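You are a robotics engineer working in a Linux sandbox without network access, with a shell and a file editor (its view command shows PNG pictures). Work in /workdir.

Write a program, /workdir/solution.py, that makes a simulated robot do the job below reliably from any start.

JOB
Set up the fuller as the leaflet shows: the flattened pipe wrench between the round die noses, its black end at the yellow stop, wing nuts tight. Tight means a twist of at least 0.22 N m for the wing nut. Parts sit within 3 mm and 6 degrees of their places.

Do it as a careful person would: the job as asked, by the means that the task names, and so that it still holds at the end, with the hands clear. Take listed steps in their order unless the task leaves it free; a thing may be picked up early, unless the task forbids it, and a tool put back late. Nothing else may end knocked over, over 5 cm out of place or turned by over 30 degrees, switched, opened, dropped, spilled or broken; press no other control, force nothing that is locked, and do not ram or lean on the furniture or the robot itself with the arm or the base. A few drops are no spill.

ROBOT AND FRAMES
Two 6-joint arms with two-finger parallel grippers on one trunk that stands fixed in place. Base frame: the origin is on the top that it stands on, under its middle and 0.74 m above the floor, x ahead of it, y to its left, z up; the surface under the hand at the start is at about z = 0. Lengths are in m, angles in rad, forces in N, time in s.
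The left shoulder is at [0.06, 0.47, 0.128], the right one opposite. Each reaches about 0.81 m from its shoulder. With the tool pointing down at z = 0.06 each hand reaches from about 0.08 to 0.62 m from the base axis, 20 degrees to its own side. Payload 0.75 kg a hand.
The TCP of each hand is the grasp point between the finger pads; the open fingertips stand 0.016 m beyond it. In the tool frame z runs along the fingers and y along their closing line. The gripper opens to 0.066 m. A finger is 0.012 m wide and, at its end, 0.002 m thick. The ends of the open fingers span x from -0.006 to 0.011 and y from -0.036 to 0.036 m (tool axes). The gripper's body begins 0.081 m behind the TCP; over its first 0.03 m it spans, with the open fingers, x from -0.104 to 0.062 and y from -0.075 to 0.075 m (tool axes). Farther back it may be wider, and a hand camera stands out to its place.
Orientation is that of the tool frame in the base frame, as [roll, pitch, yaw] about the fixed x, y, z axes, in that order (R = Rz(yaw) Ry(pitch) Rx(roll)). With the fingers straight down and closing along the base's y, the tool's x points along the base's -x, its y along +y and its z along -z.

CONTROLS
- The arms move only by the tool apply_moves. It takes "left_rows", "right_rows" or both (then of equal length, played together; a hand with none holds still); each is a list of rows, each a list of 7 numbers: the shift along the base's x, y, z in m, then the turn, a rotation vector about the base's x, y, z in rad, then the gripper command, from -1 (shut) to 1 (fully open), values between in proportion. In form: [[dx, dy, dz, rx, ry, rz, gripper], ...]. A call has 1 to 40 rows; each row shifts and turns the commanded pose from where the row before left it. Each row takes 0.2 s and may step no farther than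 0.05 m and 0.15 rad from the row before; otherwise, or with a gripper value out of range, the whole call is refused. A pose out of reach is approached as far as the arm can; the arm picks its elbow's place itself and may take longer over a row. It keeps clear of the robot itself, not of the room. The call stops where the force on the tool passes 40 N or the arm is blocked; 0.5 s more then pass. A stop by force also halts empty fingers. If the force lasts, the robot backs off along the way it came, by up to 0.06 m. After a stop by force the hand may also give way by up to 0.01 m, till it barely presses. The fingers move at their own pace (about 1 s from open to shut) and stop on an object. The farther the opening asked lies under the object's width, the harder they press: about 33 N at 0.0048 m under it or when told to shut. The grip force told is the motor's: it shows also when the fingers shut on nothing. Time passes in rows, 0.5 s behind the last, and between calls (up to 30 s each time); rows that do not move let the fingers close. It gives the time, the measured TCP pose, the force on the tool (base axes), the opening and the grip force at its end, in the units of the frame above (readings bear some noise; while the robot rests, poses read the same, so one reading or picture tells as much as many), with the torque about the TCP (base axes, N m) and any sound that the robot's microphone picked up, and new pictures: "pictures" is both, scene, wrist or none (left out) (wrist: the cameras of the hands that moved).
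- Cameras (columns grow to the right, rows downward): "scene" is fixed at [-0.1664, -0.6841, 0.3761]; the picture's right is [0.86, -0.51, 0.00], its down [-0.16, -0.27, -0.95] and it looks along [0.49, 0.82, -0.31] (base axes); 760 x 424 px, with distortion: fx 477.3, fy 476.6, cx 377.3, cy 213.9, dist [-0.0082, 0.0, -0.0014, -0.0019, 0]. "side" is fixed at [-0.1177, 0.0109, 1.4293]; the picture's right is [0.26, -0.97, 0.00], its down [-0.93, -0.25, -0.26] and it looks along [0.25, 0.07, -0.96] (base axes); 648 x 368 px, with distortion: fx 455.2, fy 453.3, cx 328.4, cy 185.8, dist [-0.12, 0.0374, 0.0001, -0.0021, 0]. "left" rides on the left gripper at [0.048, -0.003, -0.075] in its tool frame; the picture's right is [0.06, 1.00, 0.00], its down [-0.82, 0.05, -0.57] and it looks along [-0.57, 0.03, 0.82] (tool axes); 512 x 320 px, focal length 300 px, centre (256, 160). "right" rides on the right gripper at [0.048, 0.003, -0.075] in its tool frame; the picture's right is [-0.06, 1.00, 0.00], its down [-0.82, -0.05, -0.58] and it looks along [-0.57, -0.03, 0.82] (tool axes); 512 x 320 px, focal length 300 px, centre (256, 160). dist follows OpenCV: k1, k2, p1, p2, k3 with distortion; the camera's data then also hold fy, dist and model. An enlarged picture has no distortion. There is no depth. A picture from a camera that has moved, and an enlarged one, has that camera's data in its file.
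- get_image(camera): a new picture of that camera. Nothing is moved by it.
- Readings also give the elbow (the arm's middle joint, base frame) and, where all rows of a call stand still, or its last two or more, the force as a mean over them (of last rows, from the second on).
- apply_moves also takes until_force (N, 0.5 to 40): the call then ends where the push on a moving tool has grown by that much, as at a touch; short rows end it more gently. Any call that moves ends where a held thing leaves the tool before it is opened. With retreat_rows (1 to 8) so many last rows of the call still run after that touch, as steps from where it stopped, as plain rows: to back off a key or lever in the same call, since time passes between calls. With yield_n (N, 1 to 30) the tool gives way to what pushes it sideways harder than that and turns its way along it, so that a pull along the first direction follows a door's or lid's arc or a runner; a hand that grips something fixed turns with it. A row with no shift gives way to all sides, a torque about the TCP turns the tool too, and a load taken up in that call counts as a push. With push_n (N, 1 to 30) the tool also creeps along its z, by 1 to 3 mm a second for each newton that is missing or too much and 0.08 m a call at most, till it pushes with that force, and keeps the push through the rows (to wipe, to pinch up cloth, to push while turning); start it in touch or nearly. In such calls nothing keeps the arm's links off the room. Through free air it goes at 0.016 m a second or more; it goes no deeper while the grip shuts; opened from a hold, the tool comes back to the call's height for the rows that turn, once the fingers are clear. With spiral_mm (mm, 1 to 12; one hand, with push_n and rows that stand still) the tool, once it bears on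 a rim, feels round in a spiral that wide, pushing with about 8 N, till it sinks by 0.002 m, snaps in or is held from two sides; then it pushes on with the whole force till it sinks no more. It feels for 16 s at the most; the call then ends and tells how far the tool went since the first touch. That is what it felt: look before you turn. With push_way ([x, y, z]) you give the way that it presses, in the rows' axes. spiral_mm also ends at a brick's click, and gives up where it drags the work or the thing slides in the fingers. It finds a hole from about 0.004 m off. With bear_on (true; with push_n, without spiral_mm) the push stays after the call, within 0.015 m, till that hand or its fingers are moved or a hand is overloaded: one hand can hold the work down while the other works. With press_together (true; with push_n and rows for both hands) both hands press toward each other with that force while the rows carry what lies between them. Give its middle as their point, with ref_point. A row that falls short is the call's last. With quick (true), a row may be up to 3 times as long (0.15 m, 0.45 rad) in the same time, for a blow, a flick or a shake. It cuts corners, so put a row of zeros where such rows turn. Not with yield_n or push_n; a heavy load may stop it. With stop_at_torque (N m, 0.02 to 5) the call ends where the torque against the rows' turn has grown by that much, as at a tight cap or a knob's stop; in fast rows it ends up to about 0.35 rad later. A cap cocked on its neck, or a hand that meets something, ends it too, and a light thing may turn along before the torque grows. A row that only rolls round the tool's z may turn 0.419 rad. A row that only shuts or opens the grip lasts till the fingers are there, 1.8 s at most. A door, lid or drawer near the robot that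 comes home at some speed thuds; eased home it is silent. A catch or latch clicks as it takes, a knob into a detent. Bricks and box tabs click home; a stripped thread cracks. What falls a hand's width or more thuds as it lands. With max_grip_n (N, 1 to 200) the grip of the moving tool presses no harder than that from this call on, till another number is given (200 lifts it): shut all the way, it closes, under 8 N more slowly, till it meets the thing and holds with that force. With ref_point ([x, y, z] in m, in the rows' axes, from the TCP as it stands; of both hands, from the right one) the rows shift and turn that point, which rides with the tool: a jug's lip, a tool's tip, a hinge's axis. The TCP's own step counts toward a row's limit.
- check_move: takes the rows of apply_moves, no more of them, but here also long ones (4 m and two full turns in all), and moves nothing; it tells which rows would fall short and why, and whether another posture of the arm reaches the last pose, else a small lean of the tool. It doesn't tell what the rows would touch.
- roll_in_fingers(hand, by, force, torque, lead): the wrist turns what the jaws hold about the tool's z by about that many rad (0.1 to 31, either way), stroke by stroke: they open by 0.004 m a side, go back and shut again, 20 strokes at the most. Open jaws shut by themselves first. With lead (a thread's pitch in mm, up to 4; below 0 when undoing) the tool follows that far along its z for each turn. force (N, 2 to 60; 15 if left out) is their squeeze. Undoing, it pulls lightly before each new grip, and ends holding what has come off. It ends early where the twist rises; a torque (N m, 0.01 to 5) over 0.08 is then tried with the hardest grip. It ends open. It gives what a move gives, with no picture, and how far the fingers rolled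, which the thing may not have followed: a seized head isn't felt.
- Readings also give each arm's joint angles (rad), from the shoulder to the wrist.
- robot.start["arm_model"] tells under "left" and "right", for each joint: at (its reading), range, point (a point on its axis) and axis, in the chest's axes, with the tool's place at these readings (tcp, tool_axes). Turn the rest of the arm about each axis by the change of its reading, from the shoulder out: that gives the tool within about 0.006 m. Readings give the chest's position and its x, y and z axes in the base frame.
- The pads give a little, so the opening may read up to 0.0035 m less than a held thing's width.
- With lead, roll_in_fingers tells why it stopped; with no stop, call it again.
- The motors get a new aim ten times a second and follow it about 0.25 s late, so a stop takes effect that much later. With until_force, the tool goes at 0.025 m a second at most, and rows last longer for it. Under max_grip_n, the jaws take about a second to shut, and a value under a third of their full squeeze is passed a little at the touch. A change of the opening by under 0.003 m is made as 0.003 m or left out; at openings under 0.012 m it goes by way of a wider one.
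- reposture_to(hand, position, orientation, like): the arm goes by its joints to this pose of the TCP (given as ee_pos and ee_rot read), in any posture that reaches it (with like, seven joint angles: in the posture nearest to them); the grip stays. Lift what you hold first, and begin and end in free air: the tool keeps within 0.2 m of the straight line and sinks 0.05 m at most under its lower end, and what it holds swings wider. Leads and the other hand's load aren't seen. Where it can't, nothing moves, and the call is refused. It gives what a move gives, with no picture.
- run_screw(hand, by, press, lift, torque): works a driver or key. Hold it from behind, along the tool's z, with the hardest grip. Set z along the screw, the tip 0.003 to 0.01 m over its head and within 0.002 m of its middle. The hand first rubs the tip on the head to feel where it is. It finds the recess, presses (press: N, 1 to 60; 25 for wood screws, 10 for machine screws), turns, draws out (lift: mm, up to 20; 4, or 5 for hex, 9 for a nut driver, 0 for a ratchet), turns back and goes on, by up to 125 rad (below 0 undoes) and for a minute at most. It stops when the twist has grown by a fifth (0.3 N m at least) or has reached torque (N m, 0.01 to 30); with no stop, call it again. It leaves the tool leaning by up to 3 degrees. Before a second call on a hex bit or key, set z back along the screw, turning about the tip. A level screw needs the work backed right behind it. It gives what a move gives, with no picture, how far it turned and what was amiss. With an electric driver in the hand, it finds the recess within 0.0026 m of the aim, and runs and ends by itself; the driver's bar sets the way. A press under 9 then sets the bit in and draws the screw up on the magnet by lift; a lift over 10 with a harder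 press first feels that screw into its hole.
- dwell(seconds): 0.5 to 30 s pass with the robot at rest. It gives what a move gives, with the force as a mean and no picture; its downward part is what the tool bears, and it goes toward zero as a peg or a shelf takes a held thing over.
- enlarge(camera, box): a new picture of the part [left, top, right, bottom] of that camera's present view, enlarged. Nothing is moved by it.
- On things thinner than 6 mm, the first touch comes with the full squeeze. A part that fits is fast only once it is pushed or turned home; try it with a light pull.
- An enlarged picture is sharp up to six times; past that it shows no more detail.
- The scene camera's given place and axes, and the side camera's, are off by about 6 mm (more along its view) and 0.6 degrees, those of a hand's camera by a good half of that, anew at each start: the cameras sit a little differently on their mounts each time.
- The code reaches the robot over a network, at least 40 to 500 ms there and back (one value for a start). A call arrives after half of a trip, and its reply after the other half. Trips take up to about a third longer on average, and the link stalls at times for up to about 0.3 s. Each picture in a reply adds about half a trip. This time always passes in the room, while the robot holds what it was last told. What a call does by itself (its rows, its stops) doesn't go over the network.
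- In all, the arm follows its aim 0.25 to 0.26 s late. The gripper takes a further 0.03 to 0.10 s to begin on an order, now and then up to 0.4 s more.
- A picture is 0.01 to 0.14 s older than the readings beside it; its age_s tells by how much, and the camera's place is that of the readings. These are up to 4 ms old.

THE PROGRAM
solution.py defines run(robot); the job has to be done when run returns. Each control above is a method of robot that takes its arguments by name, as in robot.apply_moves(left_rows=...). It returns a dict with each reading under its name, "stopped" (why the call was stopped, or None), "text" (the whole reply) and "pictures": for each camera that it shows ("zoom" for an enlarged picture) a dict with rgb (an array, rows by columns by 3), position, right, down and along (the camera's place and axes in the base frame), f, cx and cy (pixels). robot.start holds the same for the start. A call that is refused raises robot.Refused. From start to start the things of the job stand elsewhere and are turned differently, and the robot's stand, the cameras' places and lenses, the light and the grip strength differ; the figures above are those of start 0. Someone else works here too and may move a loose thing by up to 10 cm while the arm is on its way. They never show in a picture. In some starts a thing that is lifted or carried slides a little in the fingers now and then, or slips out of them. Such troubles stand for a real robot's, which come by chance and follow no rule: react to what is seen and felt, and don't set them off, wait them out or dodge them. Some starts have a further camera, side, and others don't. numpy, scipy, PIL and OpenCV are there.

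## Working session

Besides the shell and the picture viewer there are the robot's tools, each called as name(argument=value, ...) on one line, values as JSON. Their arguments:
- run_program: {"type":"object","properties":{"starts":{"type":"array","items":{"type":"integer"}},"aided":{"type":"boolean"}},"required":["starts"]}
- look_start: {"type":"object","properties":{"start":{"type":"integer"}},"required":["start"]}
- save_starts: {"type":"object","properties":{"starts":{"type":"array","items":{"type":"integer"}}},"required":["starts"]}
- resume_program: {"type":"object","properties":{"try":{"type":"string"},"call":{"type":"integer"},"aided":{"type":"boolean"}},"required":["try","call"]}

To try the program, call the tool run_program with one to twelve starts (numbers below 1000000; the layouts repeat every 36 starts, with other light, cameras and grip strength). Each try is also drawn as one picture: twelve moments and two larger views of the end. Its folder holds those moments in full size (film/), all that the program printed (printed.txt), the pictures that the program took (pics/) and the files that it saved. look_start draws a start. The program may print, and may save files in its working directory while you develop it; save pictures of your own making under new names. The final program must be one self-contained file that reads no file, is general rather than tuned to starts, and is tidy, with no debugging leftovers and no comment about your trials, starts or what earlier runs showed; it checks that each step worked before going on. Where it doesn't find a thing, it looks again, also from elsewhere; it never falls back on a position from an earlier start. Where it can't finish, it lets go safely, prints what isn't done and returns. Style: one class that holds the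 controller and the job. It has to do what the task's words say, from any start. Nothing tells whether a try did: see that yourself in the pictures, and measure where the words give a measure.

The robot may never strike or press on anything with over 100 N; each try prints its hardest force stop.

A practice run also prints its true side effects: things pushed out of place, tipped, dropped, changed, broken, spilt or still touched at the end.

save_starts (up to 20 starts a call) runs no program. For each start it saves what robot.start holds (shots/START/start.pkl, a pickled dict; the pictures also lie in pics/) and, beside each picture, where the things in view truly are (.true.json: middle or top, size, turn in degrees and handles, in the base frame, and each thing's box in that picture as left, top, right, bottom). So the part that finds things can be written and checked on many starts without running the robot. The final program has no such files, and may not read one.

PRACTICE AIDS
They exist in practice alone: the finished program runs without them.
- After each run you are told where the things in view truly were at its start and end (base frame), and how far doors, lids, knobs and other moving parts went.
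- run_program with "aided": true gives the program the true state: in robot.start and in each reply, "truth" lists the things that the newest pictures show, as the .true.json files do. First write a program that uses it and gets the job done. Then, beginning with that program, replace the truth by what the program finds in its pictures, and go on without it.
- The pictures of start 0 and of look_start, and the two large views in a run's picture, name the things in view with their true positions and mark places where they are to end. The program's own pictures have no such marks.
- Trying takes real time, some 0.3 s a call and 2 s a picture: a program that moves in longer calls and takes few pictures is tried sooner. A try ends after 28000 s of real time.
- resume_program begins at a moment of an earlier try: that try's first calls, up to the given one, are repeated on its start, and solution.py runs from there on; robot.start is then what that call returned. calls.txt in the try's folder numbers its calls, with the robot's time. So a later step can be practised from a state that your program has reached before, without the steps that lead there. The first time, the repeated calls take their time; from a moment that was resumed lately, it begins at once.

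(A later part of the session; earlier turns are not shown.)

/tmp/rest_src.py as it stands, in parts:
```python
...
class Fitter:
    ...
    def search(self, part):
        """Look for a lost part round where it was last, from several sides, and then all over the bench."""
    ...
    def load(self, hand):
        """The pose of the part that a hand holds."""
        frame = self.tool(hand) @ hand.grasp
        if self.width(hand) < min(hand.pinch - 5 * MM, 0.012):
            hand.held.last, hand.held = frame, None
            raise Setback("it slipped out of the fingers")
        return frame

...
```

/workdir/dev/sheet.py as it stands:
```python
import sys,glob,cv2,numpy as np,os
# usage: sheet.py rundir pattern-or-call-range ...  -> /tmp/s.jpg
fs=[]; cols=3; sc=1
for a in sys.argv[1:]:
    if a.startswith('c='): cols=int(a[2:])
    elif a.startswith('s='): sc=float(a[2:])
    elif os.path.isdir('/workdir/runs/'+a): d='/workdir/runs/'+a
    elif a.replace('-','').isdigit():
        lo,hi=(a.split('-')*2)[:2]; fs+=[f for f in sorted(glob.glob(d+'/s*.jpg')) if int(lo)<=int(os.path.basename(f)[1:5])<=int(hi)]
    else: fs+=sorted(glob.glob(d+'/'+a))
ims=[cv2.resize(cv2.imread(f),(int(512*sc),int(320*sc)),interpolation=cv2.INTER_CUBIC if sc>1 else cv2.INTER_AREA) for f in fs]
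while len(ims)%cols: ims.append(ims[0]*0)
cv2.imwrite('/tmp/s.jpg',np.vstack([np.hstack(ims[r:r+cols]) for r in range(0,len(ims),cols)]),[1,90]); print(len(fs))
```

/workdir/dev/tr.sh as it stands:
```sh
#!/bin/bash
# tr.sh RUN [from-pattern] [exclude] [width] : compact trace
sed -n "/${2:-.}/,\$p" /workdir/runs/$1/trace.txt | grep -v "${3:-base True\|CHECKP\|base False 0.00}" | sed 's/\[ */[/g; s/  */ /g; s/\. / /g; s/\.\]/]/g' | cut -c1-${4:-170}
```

run_program(starts=[36,37,38,40,41,42,44,45,46,48,56,61])

```text
start 36: the program ran to its end; ended at 1007 s after 558 calls; force stops 0; side effects: none; picture: runs/024_start36/film.png
truly, at the start (base frame, m): short round-nosed die middle [0.3, -0.15, 0.021], turned -90.0 degrees; stock rest middle [0.381, 0.301, 0.023], turned -128.0 degrees; flattened pipe wrench middle [0.28, 0.525, 0.008], turned 69.0 degrees; die guide middle [0.302, 0.399, 0.013], turned 1.0 degrees; long round-nosed die middle [0.37, -0.23, 0.036], turned -90.0 degrees; spacer sleeve middle [0.092, 0.064, 0.027], turned 73.0 degrees; spacer sleeve middle [0.202, 0.048, 0.027], turned 167.0 degrees; wing nut middle [0.151, -0.098, 0.012], turned -108.0 degrees; wing nut middle [0.088, -0.249, 0.012], turned 37.0 degrees; long flat die middle [0.37, -0.15, 0.036], turned -90.0 degrees; short flat die middle [0.3, -0.23, 0.021], turned -90.0 degrees; leaflet middle [0.592, 0.094, 0.133], turned -70.0 degrees
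truly, at the end (base frame, m): short round-nosed die middle [0.33, 0.13, 0.029], turned 90.0 degrees; stock rest middle [0.23, 0.13, 0.035], turned 90.0 degrees; flattened pipe wrench middle [0.267, 0.12, 0.054], turned -90.0 degrees; die guide middle [0.33, 0.129, 0.079], turned 90.0 degrees; long round-nosed die middle [0.33, 0.13, 0.085], turned -90.0 degrees; spacer sleeve middle [0.33, 0.056, 0.039], turned -31.0 degrees; spacer sleeve middle [0.33, 0.205, 0.039], turned -163.0 degrees; wing nut middle [0.33, 0.055, 0.09], turned 147.0 degrees; wing nut middle [0.33, 0.205, 0.09], turned -32.0 degrees; short flat die middle [0.3, -0.23, 0.021], turned -90.0 degrees; long flat die middle [0.37, -0.15, 0.036], turned -90.0 degrees

start 37: the program ran to its end; ended at 962 s after 551 calls; force stops 0; side effects: none; picture: runs/024_start37/film.png
truly, at the start (base frame, m): short round-nosed die middle [0.25, -0.3, 0.021], turned -90.0 degrees; stock rest middle [0.31, 0.4, 0.023], turned -91.0 degrees; flattened pipe wrench middle [0.118, 0.29, 0.008], turned -95.0 degrees; die guide middle [0.175, 0.132, 0.013], turned -175.0 degrees; long round-nosed die middle [0.32, -0.38, 0.036], turned -90.0 degrees; spacer sleeve middle [0.253, -0.181, 0.027], turned 165.0 degrees; spacer sleeve middle [0.231, -0.505, 0.027], turned -21.0 degrees; wing nut middle [0.138, -0.198, 0.012], turned -124.0 degrees; wing nut middle [0.083, -0.289, 0.012], turned -104.0 degrees; long flat die middle [0.32, -0.3, 0.036], turned -90.0 degrees; short flat die middle [0.25, -0.38, 0.021], turned -90.0 degrees; work gloves middle [0.611, 0.467, 0.013], turned -90.0 degrees; leaflet middle [0.486, -0.085, 0.133], turned -88.0 degrees
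truly, at the end (base frame, m): short round-nosed die middle [0.28, -0.02, 0.029], turned -90.0 degrees; stock rest middle [0.18, -0.02, 0.035], turned 90.0 degrees; flattened pipe wrench middle [0.217, -0.031, 0.054], turned -90.0 degrees; die guide middle [0.28, -0.021, 0.079], turned -90.0 degrees; long round-nosed die middle [0.28, -0.02, 0.085], turned -90.0 degrees; spacer sleeve middle [0.28, -0.096, 0.039], turned 165.0 degrees; spacer sleeve middle [0.28, 0.055, 0.039], turned -90.0 degrees; wing nut middle [0.28, -0.095, 0.09], turned 151.0 degrees; wing nut middle [0.28, 0.055, 0.09], turned 148.0 degrees; short flat die middle [0.25, -0.38, 0.021], turned -90.0 degrees; long flat die middle [0.32, -0.3, 0.036], turned -90.0 degrees; work gloves middle [0.611, 0.467, 0.013], turned -90.0 degrees; chain middle [0.61, -0.545, 0.025], turned -90.0 degrees

start 38: the program ran to its end; ended at 1136 s after 607 calls; force stops 6, the hardest at 40 N; side effects: none; picture: runs/024_start38/film.png
truly, at the start (base frame, m): short round-nosed die middle [0.3, -0.35, 0.021], turned -90.0 degrees; stock rest middle [0.193, -0.18, 0.023], turned 11.0 degrees; flattened pipe wrench middle [0.353, 0.311, 0.008], turned -87.0 degrees; die guide middle [0.213, 0.191, 0.013], turned -177.0 degrees; long round-nosed die middle [0.37, -0.43, 0.036], turned -90.0 degrees; spacer sleeve middle [0.126, -0.333, 0.027], turned 56.0 degrees; spacer sleeve middle [0.217, -0.116, 0.027], turned -89.0 degrees; wing nut middle [0.266, -0.262, 0.012], turned -56.0 degrees; wing nut middle [0.195, -0.459, 0.012], turned -108.0 degrees; short flat die middle [0.3, -0.43, 0.021], turned -90.0 degrees; long flat die middle [0.37, -0.35, 0.036], turned -90.0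 degrees; work gloves middle [0.661, 0.417, 0.013], turned -90.0 degrees
truly, at the end (base frame, m): short round-nosed die middle [0.33, -0.07, 0.029], turned -90.0 degrees; stock rest middle [0.23, -0.07, 0.035], turned -90.0 degrees; flattened pipe wrench middle [0.267, -0.079, 0.054], turned -90.0 degrees; die guide middle [0.33, -0.07, 0.079], turned -90.0 degrees; long round-nosed die middle [0.33, -0.069, 0.085], turned -90.0 degrees; spacer sleeve middle [0.33, 0.005, 0.039], turned -65.0 degrees; spacer sleeve middle [0.33, -0.145, 0.039], turned -102.0 degrees; wing nut middle [0.33, -0.145, 0.09], turned 149.0 degrees; wing nut middle [0.33, 0.005, 0.09], turned 133.0 degrees; short flat die middle [0.3, -0.43, 0.021], turned -90.0 degrees; long flat die middle [0.37, -0.35, 0.036], turned -90.0 degrees

start 40: the program ran to its end; ended at 1014 s after 590 calls; force stops 0; side effects: none; picture: runs/024_start40/film.png
truly, at the start (base frame, m): short round-nosed die middle [0.3, -0.25, 0.021], turned -90.0 degrees; stock rest middle [0.262, 0.363, 0.023], turned -146.0 degrees; flattened pipe wrench middle [0.062, 0.105, 0.008], turned 90.0 degrees; die guide middle [0.435, 0.201, 0.013], turned -85.0 degrees; long round-nosed die middle [0.37, -0.33, 0.036], turned -90.0 degrees; spacer sleeve middle [0.353, -0.128, 0.027], turned -176.0 degrees; spacer sleeve middle [0.305, -0.134, 0.027], turned -69.0 degrees; wing nut middle [0.143, -0.103, 0.012], turned -95.0 degrees; wing nut middle [0.253, -0.317, 0.012], turned -91.0 degrees; short flat die middle [0.3, -0.33, 0.021], turned -90.0 degrees; long flat die middle [0.37, -0.25, 0.036], turned -90.0 degrees; work gloves middle [0.661, 0.517, 0.013], turned -90.0 degrees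; chain middle [0.66, -0.495, 0.025], turned -90.0 degrees
truly, at the end (base frame, m): short round-nosed die middle [0.33, 0.029, 0.029], turned -90.0 degrees; stock rest middle [0.23, 0.03, 0.035], turned -89.0 degrees; flattened pipe wrench middle [0.267, 0.02, 0.054], turned -90.0 degrees; die guide middle [0.329, 0.029, 0.079], turned -90.0 degrees; long round-nosed die middle [0.329, 0.03, 0.085], turned 90.0 degrees; spacer sleeve middle [0.33, -0.046, 0.039], turned -164.0 degrees; spacer sleeve middle [0.331, 0.105, 0.039], turned -73.0 degrees; wing nut middle [0.33, 0.105, 0.09], turned 150.0 degrees; wing nut middle [0.33, -0.045, 0.09], turned -31.0 degrees; short flat die middle [0.3, -0.33, 0.021], turned -90.0 degrees; long flat die middle [0.37, -0.25, 0.036], turned -90.0 degrees

start 41: the program ran to its end; ended at 1075 s after 590 calls; force stops 0; side effects: none; picture: runs/024_start41/film.png
truly, at the start (base frame, m): short round-nosed die middle [0.25, -0.3, 0.021], turned -90.0 degrees; stock rest middle [0.063, 0.22, 0.023], turned 165.0 degrees; flattened pipe wrench middle [0.196, 0.333, 0.008], turned 81.0 degrees; die guide middle [0.424, 0.205, 0.013], turned 134.0 degrees; long round-nosed die middle [0.32, -0.38, 0.036], turned -90.0 degrees; spacer sleeve middle [0.367, -0.216, 0.027], turned -119.0 degrees; spacer sleeve middle [0.231, -0.102, 0.027], turned 106.0 degrees; wing nut middle [0.141, -0.284, 0.012], turned -125.0 degrees; wing nut middle [0.153, -0.352, 0.012], turned -139.0 degrees; short flat die middle [0.25, -0.38, 0.021], turned -90.0 degrees; long flat die middle [0.32, -0.3, 0.036], turned -90.0 degrees; work gloves middle [0.611, 0.467, 0.013], turned -90.0 degrees
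truly, at the end (base frame, m): short round-nosed die middle [0.28, -0.02, 0.029], turned -91.0 degrees; stock rest middle [0.18, -0.02, 0.035], turned 90.0 degrees; flattened pipe wrench middle [0.213, -0.029, 0.054], turned -89.0 degrees; die guide middle [0.28, -0.021, 0.079], turned 90.0 degrees; long round-nosed die middle [0.307, -0.484, 0.007], turned 105.0 degrees; spacer sleeve middle [0.28, -0.095, 0.039], turned -104.0 degrees; spacer sleeve middle [0.28, 0.055, 0.039], turned 120.0 degrees; wing nut middle [0.28, -0.095, 0.09], turned 150.0 degrees; wing nut middle [0.28, 0.055, 0.09], turned -34.0 degrees; short flat die middle [0.25, -0.38, 0.021], turned -90.0 degrees; long flat die middle [0.32, -0.3, 0.036], turned -90.0 degrees; chain middle [0.61, -0.545, 0.025], turned -90.0 degrees; work gloves middle [0.611, 0.467, 0.013], turned -90.0 degrees
Not done: long die (long die: no hand can take it).

start 42: the program ran to its end; ended at 886 s after 490 calls; force stops 0; side effects: none; picture: runs/024_start42/film.png
truly, at the start (base frame, m): short round-nosed die middle [0.3, -0.3, 0.021], turned -90.0 degrees; stock rest middle [0.178, 0.074, 0.023], turned 49.0 degrees; flattened pipe wrench middle [0.42, 0.32, 0.008], turned -115.0 degrees; die guide middle [0.177, 0.205, 0.013], turned -16.0 degrees; long round-nosed die middle [0.37, -0.38, 0.036], turned -90.0 degrees; spacer sleeve middle [0.53, -0.36, 0.027], turned -50.0 degrees; spacer sleeve middle [0.112, 0.044, 0.027], turned -9.0 degrees; wing nut middle [0.241, -0.203, 0.012], turned -99.0 degrees; wing nut middle [0.205, -0.304, 0.012], turned 122.0 degrees; long flat die middle [0.37, -0.3, 0.036], turned -90.0 degrees; short flat die middle [0.3, -0.38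, 0.021], turned -90.0 degrees; work gloves middle [0.661, 0.467, 0.013], turned -90.0 degrees
truly, at the end (base frame, m): short round-nosed die middle [0.33, -0.02, 0.029], turned -90.0 degrees; stock rest middle [0.23, -0.02, 0.035], turned 90.0 degrees; flattened pipe wrench middle [0.267, -0.031, 0.054], turned -90.0 degrees; die guide middle [0.33, -0.02, 0.079], turned 90.0 degrees; long round-nosed die middle [0.37, -0.38, 0.036], turned -90.0 degrees; spacer sleeve middle [0.33, -0.096, 0.039], turned 22.0 degrees; spacer sleeve middle [0.329, 0.055, 0.039], turned 66.0 degrees; wing nut middle [0.33, 0.055, 0.09], turned -33.0 degrees; wing nut middle [0.205, -0.304, 0.012], turned 122.0 degrees; short flat die middle [0.3, -0.38, 0.021], turned -90.0 degrees; long flat die middle [0.37, -0.3, 0.036], turned -90.0 degrees
Not done: wing nut, long die (wing nut: it is not where it was).

start 44: the program ran to its end; ended at 237 s after 317 calls; force stops 0; side effects: none; picture: runs/024_start44/film.png
truly, at the start (base frame, m): short round-nosed die middle [0.3, -0.2, 0.021], turned -90.0 degrees; stock rest middle [0.167, 0.177, 0.023], turned -89.0 degrees; flattened pipe wrench middle [0.215, 0.487, 0.008], turned -22.0 degrees; die guide middle [0.416, 0.265, 0.013], turned -84.0 degrees; long round-nosed die middle [0.37, -0.28, 0.036], turned -90.0 degrees; spacer sleeve middle [0.112, -0.021, 0.027], turned 91.0 degrees; spacer sleeve middle [0.255, 0.191, 0.027], turned -177.0 degrees; wing nut middle [0.101, -0.126, 0.012], turned -165.0 degrees; wing nut middle [0.228, -0.238, 0.012], turned -66.0 degrees; long flat die middle [0.37, -0.2, 0.036], turned -90.0 degrees; short flat die middle [0.3, -0.28, 0.021], turned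 -90.0 degrees; leaflet middle [0.676, 0.16, 0.133], turned -93.0 degrees
truly, at the end (base frame, m): short round-nosed die middle [0.33, 0.08, 0.029], turned -90.0 degrees; stock rest middle [0.23, 0.08, 0.035], turned -90.0 degrees; flattened pipe wrench middle [0.215, 0.487, 0.008], turned -22.0 degrees; die guide middle [0.416, 0.265, 0.013], turned -84.0 degrees; long round-nosed die middle [0.37, -0.28, 0.036], turned -90.0 degrees; spacer sleeve middle [0.112, -0.021, 0.027], turned 91.0 degrees; spacer sleeve middle [0.255, 0.191, 0.027], turned -177.0 degrees; wing nut middle [0.101, -0.126, 0.012], turned -165.0 degrees; wing nut middle [0.228, -0.238, 0.012], turned -66.0 degrees; short flat die middle [0.3, -0.28, 0.021], turned -90.0 degrees; long flat die middle [0.37, -0.2, 0.036], turned -90.0 degrees
Not done: wrench, sleeve, guide, wing nut, long die (wrench: no hand can take it).

start 45: the program ran to its end; ended at 885 s after 492 calls; force stops 0; side effects: none; picture: runs/024_start45/film.png
truly, at the start (base frame, m): short round-nosed die middle [0.3, -0.3, 0.021], turned -90.0 degrees; stock rest middle [0.42, 0.159, 0.023], turned 141.0 degrees; flattened pipe wrench middle [0.306, 0.355, 0.008], turned -165.0 degrees; die guide middle [0.148, 0.098, 0.013], turned -113.0 degrees; long round-nosed die middle [0.37, -0.38, 0.036], turned -90.0 degrees; spacer sleeve middle [0.214, -0.474, 0.027], turned 85.0 degrees; spacer sleeve middle [0.492, -0.343, 0.027], turned -75.0 degrees; wing nut middle [0.131, -0.159, 0.012], turned -106.0 degrees; wing nut middle [0.117, -0.293, 0.012], turned 118.0 degrees; long flat die middle [0.37, -0.3, 0.036], turned -90.0 degrees; short flat die middle [0.3, -0.38, 0.021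], turned -90.0 degrees; leaflet middle [0.582, -0.091, 0.133], turned -94.0 degrees
truly, at the end (base frame, m): short round-nosed die middle [0.33, -0.02, 0.029], turned -90.0 degrees; stock rest middle [0.23, -0.02, 0.035], turned -90.0 degrees; flattened pipe wrench middle [0.267, -0.031, 0.054], turned -90.0 degrees; die guide middle [0.33, -0.021, 0.079], turned 90.0 degrees; long round-nosed die middle [0.33, -0.021, 0.085], turned -90.0 degrees; spacer sleeve middle [0.33, -0.096, 0.039], turned 128.0 degrees; spacer sleeve middle [0.33, 0.054, 0.039], turned -46.0 degrees; wing nut middle [0.33, 0.055, 0.09], turned 145.0 degrees; wing nut middle [0.33, -0.095, 0.09], turned -46.0 degrees; short flat die middle [0.3, -0.38, 0.021], turned -90.0 degrees; long flat die middle [0.37, -0.3, 0.036], turned -90.0 degrees

start 46: the program ran to its end; ended at 1035 s after 610 calls; force stops 0; side effects: none; picture: runs/024_start46/film.png
truly, at the start (base frame, m): short round-nosed die middle [0.25, -0.2, 0.021], turned -90.0 degrees; stock rest middle [0.102, 0.133, 0.023], turned 110.0 degrees; flattened pipe wrench middle [0.289, 0.341, 0.008], turned -70.0 degrees; die guide middle [0.336, 0.539, 0.013], turned -153.0 degrees; long round-nosed die middle [0.32, -0.28, 0.036], turned -90.0 degrees; spacer sleeve middle [0.201, -0.03, 0.027], turned 33.0 degrees; spacer sleeve middle [0.28, 0.247, 0.027], turned -102.0 degrees; wing nut middle [0.096, -0.189, 0.012], turned -116.0 degrees; wing nut middle [0.134, -0.285, 0.012], turned -100.0 degrees; long flat die middle [0.32, -0.2, 0.036], turned -90.0 degrees; leaflet middle [0.52, -0.034, 0.133], turned -89.0 degrees; short flat die middle [0.25, -0.28, 0.021], turned -90.0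 degrees
truly, at the end (base frame, m): short round-nosed die middle [0.28, 0.079, 0.029], turned 90.0 degrees; stock rest middle [0.18, 0.08, 0.035], turned 90.0 degrees; flattened pipe wrench middle [0.217, 0.069, 0.054], turned -90.0 degrees; die guide middle [0.28, 0.08, 0.079], turned -90.0 degrees; long round-nosed die middle [0.32, -0.28, 0.036], turned -90.0 degrees; spacer sleeve middle [0.281, 0.005, 0.039], turned 16.0 degrees; spacer sleeve middle [0.28, 0.155, 0.039], turned -102.0 degrees; wing nut middle [0.28, 0.155, 0.091], turned 7.0 degrees; wing nut middle [0.28, 0.005, 0.09], turned -47.0 degrees; short flat die middle [0.25, -0.28, 0.021], turned -90.0 degrees; long flat die middle [0.32, -0.2, 0.036], turned -90.0 degrees; chain middle [0.61, -0.445, 0.025], turned -90.0 degrees; work gloves middle [0.611, 0.567, 0.013], turned -90.0 degrees
Not done: wing nut, long die (wing nut: the nut does not show on its stud).

start 48: the program ran to its end; ended at 904 s after 515 calls; force stops 0; side effects: none; picture: runs/024_start48/film.png
truly, at the start (base frame, m): short round-nosed die middle [0.3, -0.35, 0.021], turned -90.0 degrees; stock rest middle [0.438, 0.165, 0.023], turned -100.0 degrees; flattened pipe wrench middle [0.094, 0.158, 0.008], turned 119.0 degrees; die guide middle [0.453, -0.055, 0.013], turned 87.0 degrees; long round-nosed die middle [0.37, -0.43, 0.036], turned -90.0 degrees; spacer sleeve middle [0.064, -0.121, 0.027], turned -28.0 degrees; spacer sleeve middle [0.257, -0.206, 0.027], turned -75.0 degrees; wing nut middle [0.082, -0.261, 0.012], turned -99.0 degrees; wing nut middle [0.169, -0.361, 0.012], turned -52.0 degrees; long flat die middle [0.37, -0.35, 0.036], turned -90.0 degrees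; short flat die middle [0.3, -0.43, 0.021], turned -90.0 degrees
truly, at the end (base frame, m): short round-nosed die middle [0.33, -0.07, 0.029], turned -90.0 degrees; stock rest middle [0.23, -0.07, 0.035], turned -90.0 degrees; flattened pipe wrench middle [0.267, -0.08, 0.054], turned -90.0 degrees; die guide middle [0.33, -0.069, 0.079], turned 90.0 degrees; long round-nosed die middle [0.33, -0.07, 0.085], turned -90.0 degrees; spacer sleeve middle [0.33, 0.004, 0.039], turned -121.0 degrees; spacer sleeve middle [0.33, -0.145, 0.039], turned -74.0 degrees; wing nut middle [0.33, -0.145, 0.09], turned 149.0 degrees; wing nut middle [0.33, 0.005, 0.09], turned 148.0 degrees; short flat die middle [0.3, -0.43, 0.021], turned -90.0 degrees; long flat die middle [0.37, -0.35, 0.036], turned -90.0 degrees

start 56: the program ran to its end; ended at 914 s after 494 calls; force stops 0; side effects: none; picture: runs/024_start56/film.png
truly, at the start (base frame, m): short round-nosed die middle [0.3, -0.25, 0.021], turned -90.0 degrees; stock rest middle [0.302, 0.293, 0.023], turned -115.0 degrees; flattened pipe wrench middle [0.27, 0.401, 0.008], turned -106.0 degrees; die guide middle [0.453, 0.234, 0.013], turned -68.0 degrees; long round-nosed die middle [0.37, -0.33, 0.036], turned -90.0 degrees; spacer sleeve middle [0.3, -0.142, 0.027], turned 30.0 degrees; spacer sleeve middle [0.264, -0.228, 0.027], turned -143.0 degrees; wing nut middle [0.116, -0.186, 0.012], turned -73.0 degrees; wing nut middle [0.201, -0.325, 0.012], turned -88.0 degrees; long flat die middle [0.37, -0.25, 0.036], turned -90.0 degrees; short flat die middle [0.3, -0.33, 0.021], turned -90.0 degrees; leaflet middle [0.649, 0.114, 0.133], turned -99.0 degrees; chain middle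 [0.66, -0.495, 0.025], turned -90.0 degrees
truly, at the end (base frame, m): short round-nosed die middle [0.33, 0.03, 0.029], turned -90.0 degrees; stock rest middle [0.23, 0.03, 0.035], turned -90.0 degrees; flattened pipe wrench middle [0.267, 0.021, 0.054], turned -90.0 degrees; die guide middle [0.33, 0.029, 0.079], turned 90.0 degrees; long round-nosed die middle [0.33, 0.029, 0.085], turned 90.0 degrees; spacer sleeve middle [0.33, 0.105, 0.039], turned 46.0 degrees; spacer sleeve middle [0.33, -0.044, 0.039], turned -127.0 degrees; wing nut middle [0.33, 0.105, 0.09], turned 149.0 degrees; wing nut middle [0.33, -0.045, 0.09], turned 149.0 degrees; short flat die middle [0.3, -0.33, 0.021], turned -90.0 degrees; long flat die middle [0.37, -0.25, 0.036], turned -90.0 degrees

start 61: the program ran to its end; ended at 1021 s after 505 calls; force stops 0; side effects: none; picture: runs/024_start61/film.png
truly, at the start (base frame, m): short round-nosed die middle [0.3, -0.25, 0.021], turned -90.0 degrees; stock rest middle [0.232, 0.118, 0.023], turned 178.0 degrees; flattened pipe wrench middle [0.149, 0.256, 0.008], turned 29.0 degrees; die guide middle [0.362, 0.427, 0.013], turned -128.0 degrees; long round-nosed die middle [0.37, -0.33, 0.036], turned -90.0 degrees; spacer sleeve middle [0.19, 0.0, 0.027], turned 20.0 degrees; spacer sleeve middle [0.245, -0.119, 0.027], turned -8.0 degrees; wing nut middle [0.09, -0.198, 0.012], turned -107.0 degrees; wing nut middle [0.139, -0.308, 0.012], turned 47.0 degrees; short flat die middle [0.3, -0.33, 0.021], turned -90.0 degrees; long flat die middle [0.37, -0.25, 0.036], turned -90.0 degrees; work gloves middle [0.661, 0.517, 0.013], turned -90.0 degrees; chain middle [0.66, -0.495, 0.025], turned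 -90.0 degrees
truly, at the end (base frame, m): short round-nosed die middle [0.33, 0.03, 0.029], turned -90.0 degrees; stock rest middle [0.23, 0.03, 0.035], turned -89.0 degrees; flattened pipe wrench middle [0.265, 0.021, 0.054], turned -89.0 degrees; die guide middle [0.33, 0.029, 0.079], turned -90.0 degrees; long round-nosed die middle [0.329, 0.03, 0.085], turned 90.0 degrees; spacer sleeve middle [0.33, 0.104, 0.039], turned -11.0 degrees; spacer sleeve middle [0.33, -0.045, 0.039], turned -7.0 degrees; wing nut middle [0.33, 0.105, 0.09], turned 148.0 degrees; wing nut middle [0.33, -0.045, 0.09], turned -32.0 degrees; short flat die middle [0.3, -0.33, 0.021], turned -90.0 degrees; long flat die middle [0.37, -0.25, 0.036], turned -90.0 degrees
```

View /workdir/runs/024_start36/film.png

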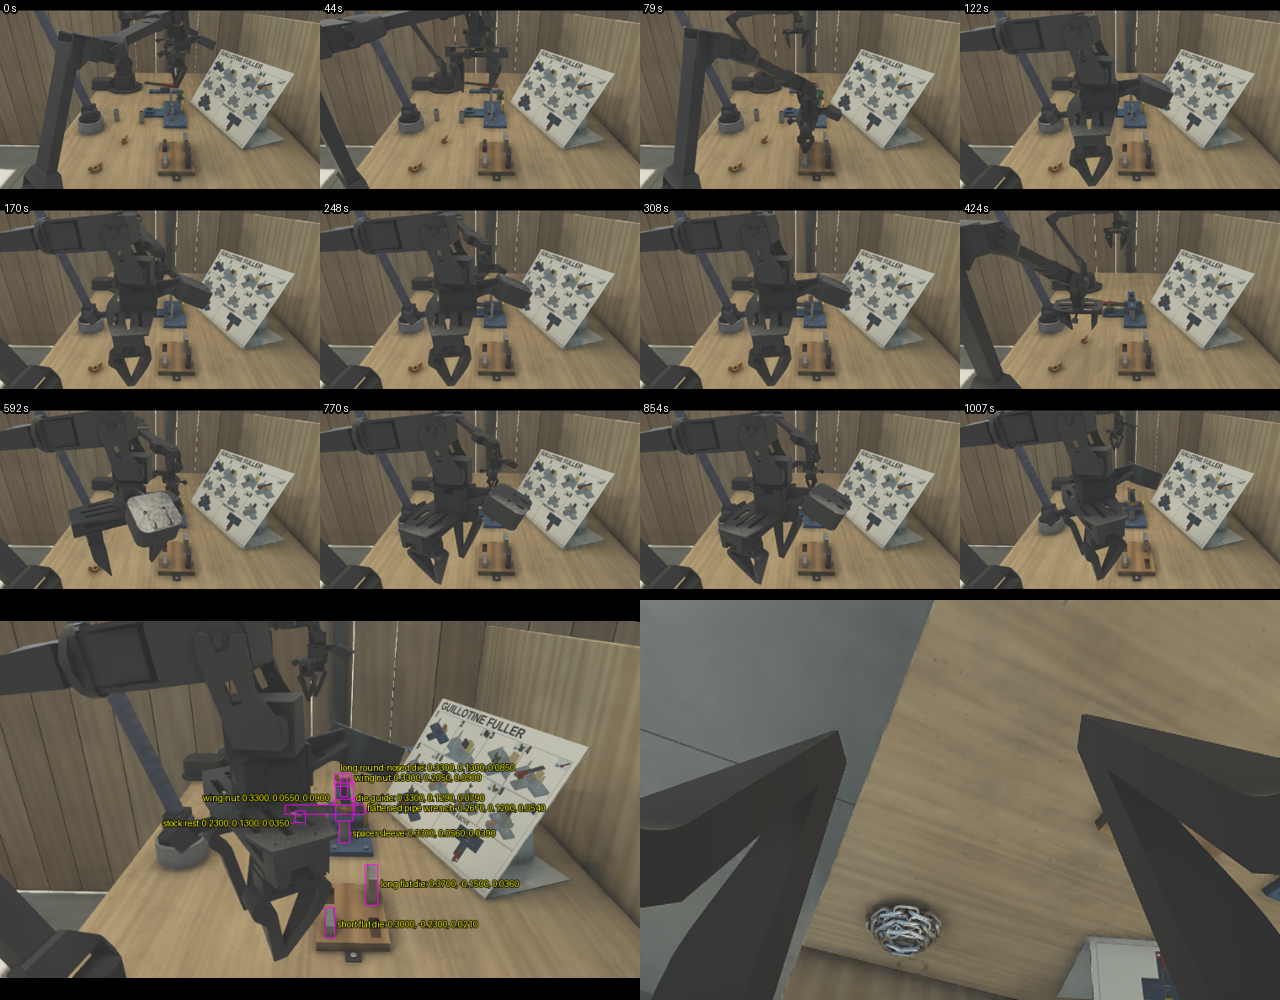

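```bash
cd /workdir; for r in 36 37 38 40 41 42 44 45 46 48 56 61; do echo == $r; grep "SETBACK\|RETRY\|stopped\|Traceback\|refused\|END" runs/024_start$r/trace.txt | grep -v "torque grew" | cut -c1-110 | awk '{k=$3$4$5$6$7$8; if(k==last){n++} else {if(n) print "   x" n+1; print; n=0}; last=k} END{if(n) print "   x" n+1}' | head -24; done
```

```text
== 36
180 300s SETBACK it is not where it was
   x2
534 977s RETRY
558 1007s END cpu 115.82
== 37
79 127s stopped stopped in row 5 (left hand): the held thing left the tool; the commanded pose is now the meas
79 127s SETBACK the way was blocked
219 352s stopped stopped in row 5 (right hand): the held thing left the tool; the commanded pose is now the me
220 353s SETBACK it slipped out of the fingers
542 949s stopped stopped in row 5 (right hand): it sank and bears again, or is held from two sides; the comman
551 962s END cpu 126.67
== 38
83 156s stopped stopped in row 5 (right hand): it sank and bears again, or is held from two sides; the command
225 392s stopped stopped in row 7 (right hand): the force on the tool passed its limit at 40 N (the readings a
225 392s SETBACK the way was blocked
227 394s stopped stopped in row 3 (right hand): the force on the tool passed its limit at 40 N (the readings a
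229 396s stopped stopped in row 4 (right hand): the force on the tool passed its limit at 40 N (the readings a
   x2
233 400s stopped stopped in row 3 (right hand): the force on the tool passed its limit at 40 N (the readings a
235 402s stopped stopped in row 5 (right hand): the force on the tool passed its limit at 40 N (the readings a
295 519s SETBACK it is nowhere to be seen
446 804s refused right hand would fall short: row 7 (row 7: the arm would meet the robot's body; short by 0.00
470 861s RETRY
481 880s stopped stopped in row 5 (right hand): it sank and bears again, or is held from two sides; the comman
   x2
607 1136s END cpu 101.31
== 40
41 82s stopped stopped in row 5 (right hand): the held thing left the tool; the commanded pose is now the meas
42 83s SETBACK it slipped out of the fingers
164 254s SETBACK it is not where it was
   x2
590 1014s END cpu 109.87
== 41
199 307s stopped stopped in row 5 (right hand): it sank and bears again, or is held from two sides; the comman
246 374s SETBACK it is not where it was
261 406s stopped stopped in row 5 (right hand): the held thing left the tool; the commanded pose is now the me
262 406s SETBACK it slipped out of the fingers
275 450s SETBACK it is not where it was
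290 497s stopped stopped in row 5 (right hand): the held thing left the tool; the commanded pose is now the me
291 498s SETBACK it slipped out of the fingers
334 588s SETBACK it is not where it was
578 1034s stopped stopped in row 4 (right hand): the held thing left the tool; the commanded pose is now the m
578 1034s SETBACK the way was blocked
586 1042s SETBACK no hand can take it
   x12
590 1075s END cpu 435.72
== 42
56 102s stopped stopped in row 5 (right hand): it sank and bears again, or is held from two sides; the command
231 361s stopped stopped in row 5 (left hand): it sank and bears again, or is held from two sides; the command
250 392s SETBACK it is not where it was
   x9
490 886s END cpu 307.26
== 44
84 154s stopped stopped in row 5 (right hand): it sank and bears again, or is held from two sides; the command
117 195s refused left hand would fall short: row 9 (row 9: the arm would meet the robot's body; short by 0.033
   x14
130 195s SETBACK no hand can take it
132 199s refused left hand would fall short: row 9 (row 9: the arm would meet the robot's body; short by 0.033
   x14
145 199s SETBACK no hand can take it
146 199s refused left hand would fall short: row 9 (row 9: the arm would meet the robot's body; short by 0.033
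   x14
159 199s SETBACK no hand can take it
160 199s refused left hand would fall short: row 9 (row 9: the arm would meet the robot's body; short by 0.033
   x14
173 199s SETBACK no hand can take it
174 199s refused left hand would fall short: row 9 (row 9: the arm would meet the robot's body; short by 0.033
   x14
187 199s SETBACK no hand can take it
188 199s refused left hand would fall short: row 9 (row 9: the arm would meet the robot's body; short by 0.033
   x14
201 199s SETBACK no hand can take it
202 199s refused left hand would fall short: row 9 (row 9: the arm would meet the robot's body; short by 0.033
   x14
215 199s SETBACK no hand can take it
216 199s refused left hand would fall short: row 9 (row 9: the arm would meet the robot's body; short by 0.033
   x14
== 45
55 101s stopped stopped in row 5 (right hand): it sank and bears again, or is held from two sides; the command
   x2
227 387s stopped stopped in row 5 (left hand): it sank and bears again, or is held from two sides; the command
492 885s END cpu 80.15
== 46
56 116s RETRY
   x4
91 201s SETBACK it does not go in
155 299s stopped stopped in row 5 (left hand): it sank and bears again, or is held from two sides; the command
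   x2
330 554s SETBACK it is not where it was
381 652s SETBACK the nut does not show on its stud
   x15
610 1034s END cpu 128.65
== 48
84 144s stopped stopped in row 5 (left hand): it sank and bears again, or is held from two sides; the commande
226 355s stopped stopped in row 5 (right hand): it sank and bears again, or is held from two sides; the comman
261 407s SETBACK it does not sit in its place
390 659s stopped stopped in row 5 (right hand): it sank and bears again, or is held from two sides; the comman
   x2
515 904s END cpu 94.16
== 56
233 384s stopped stopped in row 5 (left hand): it sank and bears again, or is held from two sides; the command
494 914s END cpu 80.48
== 61
243 457s stopped stopped in row 5 (left hand): it sank and bears again, or is held from two sides; the command
496 1006s stopped stopped in row 5 (right hand): it sank and bears again, or is held from two sides; the comma
505 1021s END cpu 92.45
```

```bash
cd /workdir && for r in 41 61 36 56; do echo == $r;  dev/tr.sh 024_start$r "LEG wrench" "CHECKP\|sight" | sed '/SITS wrench/q' | tail -13; done; grep -H "SITS wrench" runs/024*/trace.txt | sed 's/\[ */[/g; s/  */ /g; s/runs.//; s/.trace.txt//'
```

```text
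== 41
117 179s tight route 1.89
121 191s held wrench 0.47 0.47 0.47 [-0.1 -0.1 -0.1 -0.4 2.8 1 ]
121 191s base True 0.49 [0 -0.1 0.1 -0.3 -0 0.1]
121 191s hover [3.1 -2.5 35.7 11 6 -3.2]
125 195s held wrench 0.46 0.46 0.46 [-0 -0.1 -0.1 -0.8 0.7 0.5]
125 195s base True 0.58 [-1.1 0 0.6 0.3 0.6 0.1]
125 195s hover [-5.8 -0.7 25.6 -5.6 -2 -4 ]
129 199s held wrench 0.47 0.48 0.47 [-0 0.1 -0 -0 0.4 1.4]
129 199s base True 0.64 [-0.2 0.2 0.5 0.1 0 0.1]
129 199s hover [-3.4 0.1 11.8 -1.3 44.3 -1.2]
134 204s seated [-1.7 0.4 0.7 0.8 16.1 -1 ]
138 208s base True 0.58 [-0.4 0 0.3 0.1 0.6 -0.1]
138 208s SITS wrench 0.56 0.57 off 2.9 0.56 [-2.7 0 0.2 -1.9 1.4 -6 ]
== 61
121 240s tight route 0.61
124 250s held wrench 0.53 0.52 0.53 [0 -0 -0 2.5 0.5 0.3]
124 250s base True 0.76 [0.1 -0.1 0.1 -0.5 -0.3 0.1]
124 250s hover [2.2 -2.5 35.2 9.6 6.9 -7.8]
128 255s held wrench 0.50 0.50 0.50 [0 -0 0 0.5 -0.1 -0.2]
128 255s base True 0.67 [0.1 -0 0.1 -0.3 -0.3 0.1]
128 255s hover [-4.5 -0.2 23.8 -1.3 -1.3 6 ]
132 260s held wrench 0.53 0.52 0.53 [-0 0.1 -0 0.9 0.6 2.3]
132 260s base True 0.55 [0.1 0.1 0.1 0.1 -0.1 0.2]
132 260s hover [-3.4 -0.7 11.6 -0.9 47 -6 ]
136 266s seated [-1.3 -0.5 2.9 -7.7 10 -2.5]
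140 272s base True 0.51 [-0.1 -0 0.2 -0.4 -0.1 -0 ]
140 272s SITS wrench 0.56 0.55 off 1.8 0.56 [-1.1 -0.1 0.1 -1.1 0.1 -15.3]
== 36
120 201s tight route 1.33
124 214s held wrench 0.66 0.66 0.66 [0.3 0 0 -0.2 1.1 1.9]
124 214s base True 0.57 [-0 -0 0.2 -0.2 0.1 -0.1]
124 214s hover [0.8 0.6 33.7 5.8 5.7 -9.3]
129 218s held wrench 0.64 0.65 0.64 [0.1 0 -0.1 -0.6 -0 0.2]
129 218s base True 0.58 [-0.1 0.1 0.2 0.3 0.3 -0.2]
129 218s hover [-4.2 0.3 23.6 1.2 -0.9 -0.7]
132 221s held wrench 0.55 0.56 0.55 [0.1 -0 -0.1 -0.4 1.1 0.6]
132 221s base True 0.51 [-0 -0 0.1 -0.1 0.1 0.1]
132 221s hover [-3.2 -0.9 11.4 4.2 46.6 -2.7]
135 225s seated [0.3 0.1 -1.1 -2.6 4.9 -4.7]
139 230s base True 0.43 [-0 0.1 0.1 0.5 0 -1 ]
139 230s SITS wrench 0.48 0.51 off 0.6 0.48 [-0.1 -0 -0.1 0.1 0.4 -5.7]
== 56
110 175s tight route 1.32
113 184s held wrench 0.77 0.76 0.77 [-0.1 0 0 -0.9 0.9 -0.8]
113 184s base True 0.62 [-0.4 0.1 0.2 0.6 1.1 0.2]
113 184s hover [2 1.1 34.6 7.5 -1.3 -1.8]
115 186s held wrench 0.71 0.70 0.71 [0 -0 -0 -0.7 -0.2 -0.1]
115 186s base True 0.57 [-0.2 0 0.3 0 0.2 0 ]
115 186s hover [-3.9 0.3 23.3 3.8 -1.5 2.2]
118 190s held wrench 0.66 0.66 0.66 [0 0 -0 -0.4 0.4 0.1]
118 190s base True 0.59 [-0.3 0.2 0.2 0.8 0.8 0 ]
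118 190s hover [-3.2 0.2 10.1 1 47.1 0.7]
123 195s seated [0.3 0.1 0.4 -4.8 11.4 1.6]
127 200s base True 0.49 [0.1 0.2 -0.1 1 0.3 -0 ]
127 200s SITS wrench 0.58 0.61 off 0.3 0.58 [-0.3 0.1 -0.1 0.1 1.1 -0.4]
024_start36:139 230s SITS wrench 0.48 0.51 off 0.6 0.48 [-0.1 -0. -0.1 0.1 0.4 -5.7]
024_start37:175 274s SITS wrench 0.52 0.56 off 1.4 0.52 [-0.2 -1.1 -0. 0.4 -0.3 -2.7]
024_start38:143 252s SITS wrench 0.56 0.57 off 1.1 0.56 [0.1 1. -0. -0.2 1.6 -0.3]
024_start40:205 309s SITS wrench 0.42 0.45 off 0.3 0.42 [0.1 -0.2 -0.1 0.2 0.3 -0.8]
024_start41:138 208s SITS wrench 0.56 0.57 off 2.9 0.56 [-2.7 0. 0.2 -1.9 1.4 -6. ]
024_start42:122 190s SITS wrench 0.46 0.48 off 1.2 0.46 [0.1 -1. -0.1 0.4 -0.4 -1.5]
024_start45:124 199s SITS wrench 0.46 0.51 off 1.8 0.46 [-0.1 -1.2 -0. 0.2 0.1 5.4]
024_start46:213 368s SITS wrench 0.43 0.44 off 1.6 0.43 [-0.1 -1.1 -0.1 0.5 0.5 -4.6]
024_start48:120 193s SITS wrench 0.56 0.57 off 0.6 0.56 [0.2 -0.4 -0. 0.2 0.7 2.3]
024_start56:127 200s SITS wrench 0.58 0.61 off 0.3 0.58 [-0.3 0.1 -0.1 0.1 1.1 -0.4]
024_start61:140 272s SITS wrench 0.56 0.55 off 1.8 0.56 [-1.1 -0.1 0.1 -1.1 0.1 -15.3]
```

```bash
cd /workdir && python3 dev/sheet.py 024_start41 's*SITS_wrench*' 024_start61 's*SITS_wrench*' 024_start41 's*SITS_guide*' 024_start36 's*SITS_long*' c=2 s=1.5
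```

```text
4
```

View /tmp/s.jpg

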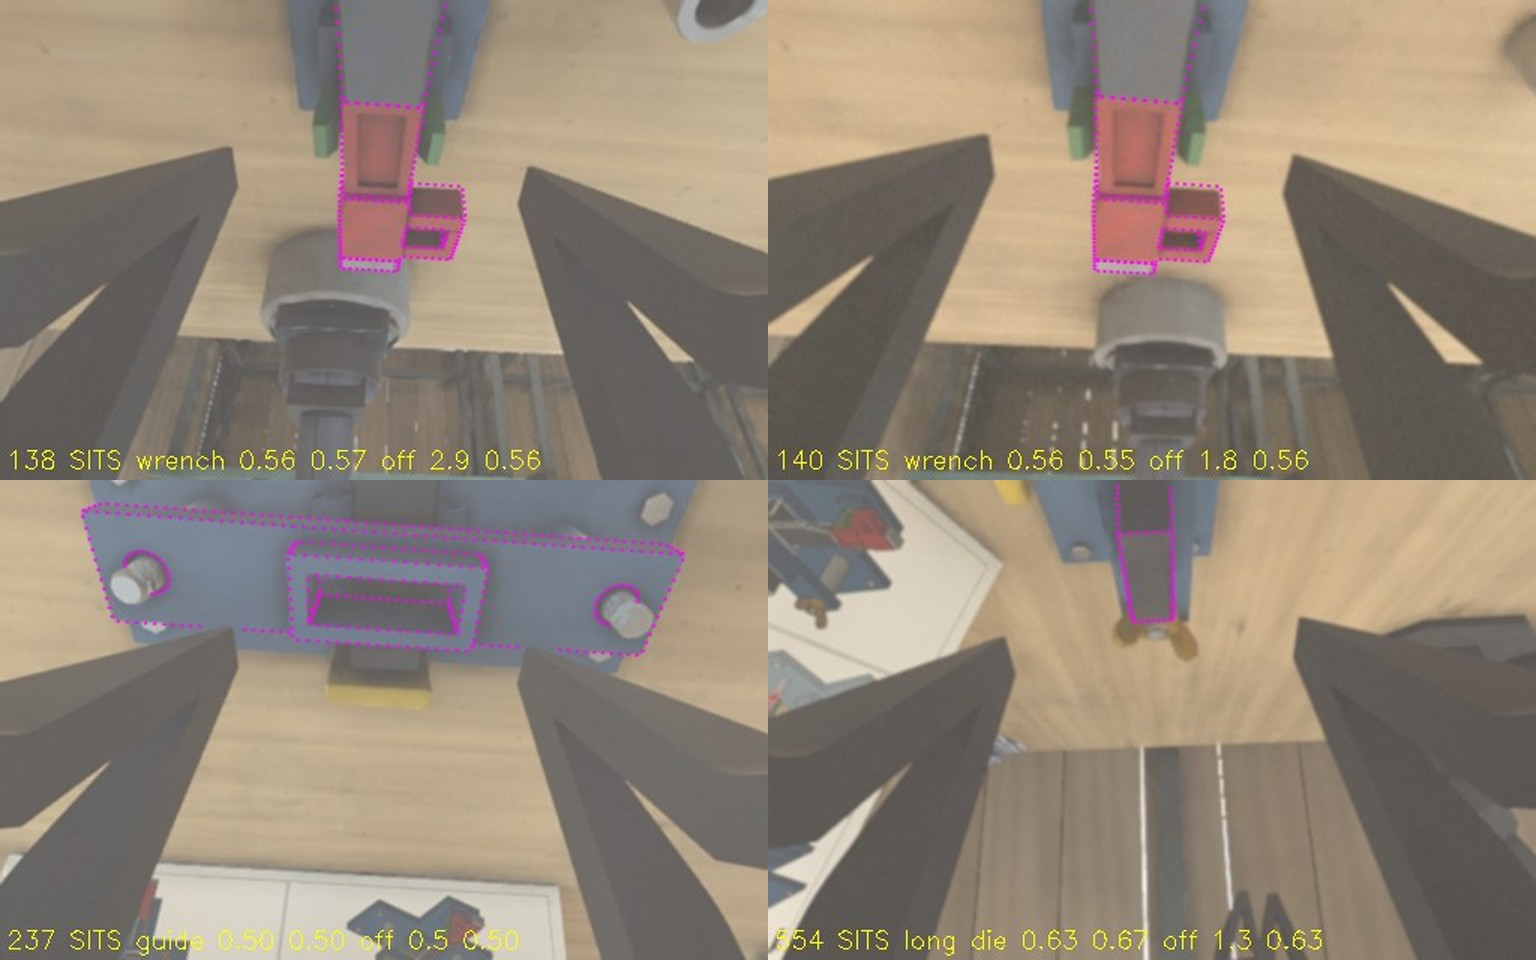

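```bash
cd /workdir && ls runs/024_start36/pics | sed -n '1,3p;60,64p'; python3 - <<'E'
import json,glob,numpy as np,cv2
B={36:(0.33,0.13),37:(0.28,-0.02),38:(0.33,-0.07),40:(0.33,0.03),45:(0.33,-0.02),48:(0.33,-0.07),56:(0.33,0.03),61:(0.33,0.03),46:(0.28,0.08),42:(0.33,-0.02)}
import re
best=[]
for s,(bx,by) in B.items():
    tr=open(f'runs/024_start{s}/trace.txt').read()
    n0=int(re.findall(r'\n(\d+) \S+ +SITS wrench',tr)[-1]); n1=int(re.findall(r'\n(\d+) \S+ +SITS guide',tr)[0])
    for f in glob.glob(f'runs/024_start{s}/pics/*.json'):
        d=json.load(open(f))
        if 'position' not in d: continue
        m=re.search(r'/(\d+)_',f.split('pics')[1]); n=int(m.group(1))
        p=np.array([bx+0.03,by,0.05])-d['position']; R=np.array([d['right'],d['down'],d['along']]); c=R@p
        if c[2]<=0: continue
        u=c[:2]/c[2]*300+[256,160]
        if 30<u[0]<480 and 20<u[1]<200:
            el=np.degrees(np.arcsin(-p[2]/np.linalg.norm(p)))
            best.append((np.linalg.norm(p)/np.cos(np.radians(el)),el,np.linalg.norm(p),s,n,n0,n1,f,u))
for b in sorted(best,key=lambda b:b[0])[:0]: print(b)
import pickle; pickle.dump(best,open('/tmp/best.pkl','wb'))
print(len(best)); print(best[0])
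E
```

```text
000_left.json
000_left.png
000_right.json
110_left.png
112_left.json
112_left.png
116_left.json
116_left.png
415
(np.float64(0.3798565712230117), np.float64(57.86391060473963), np.float64(0.2020578877450717), 36, 321, 139, 247, 'runs/024_start36/pics/321_left.json', array([378.27836087, 110.53957292]))
```

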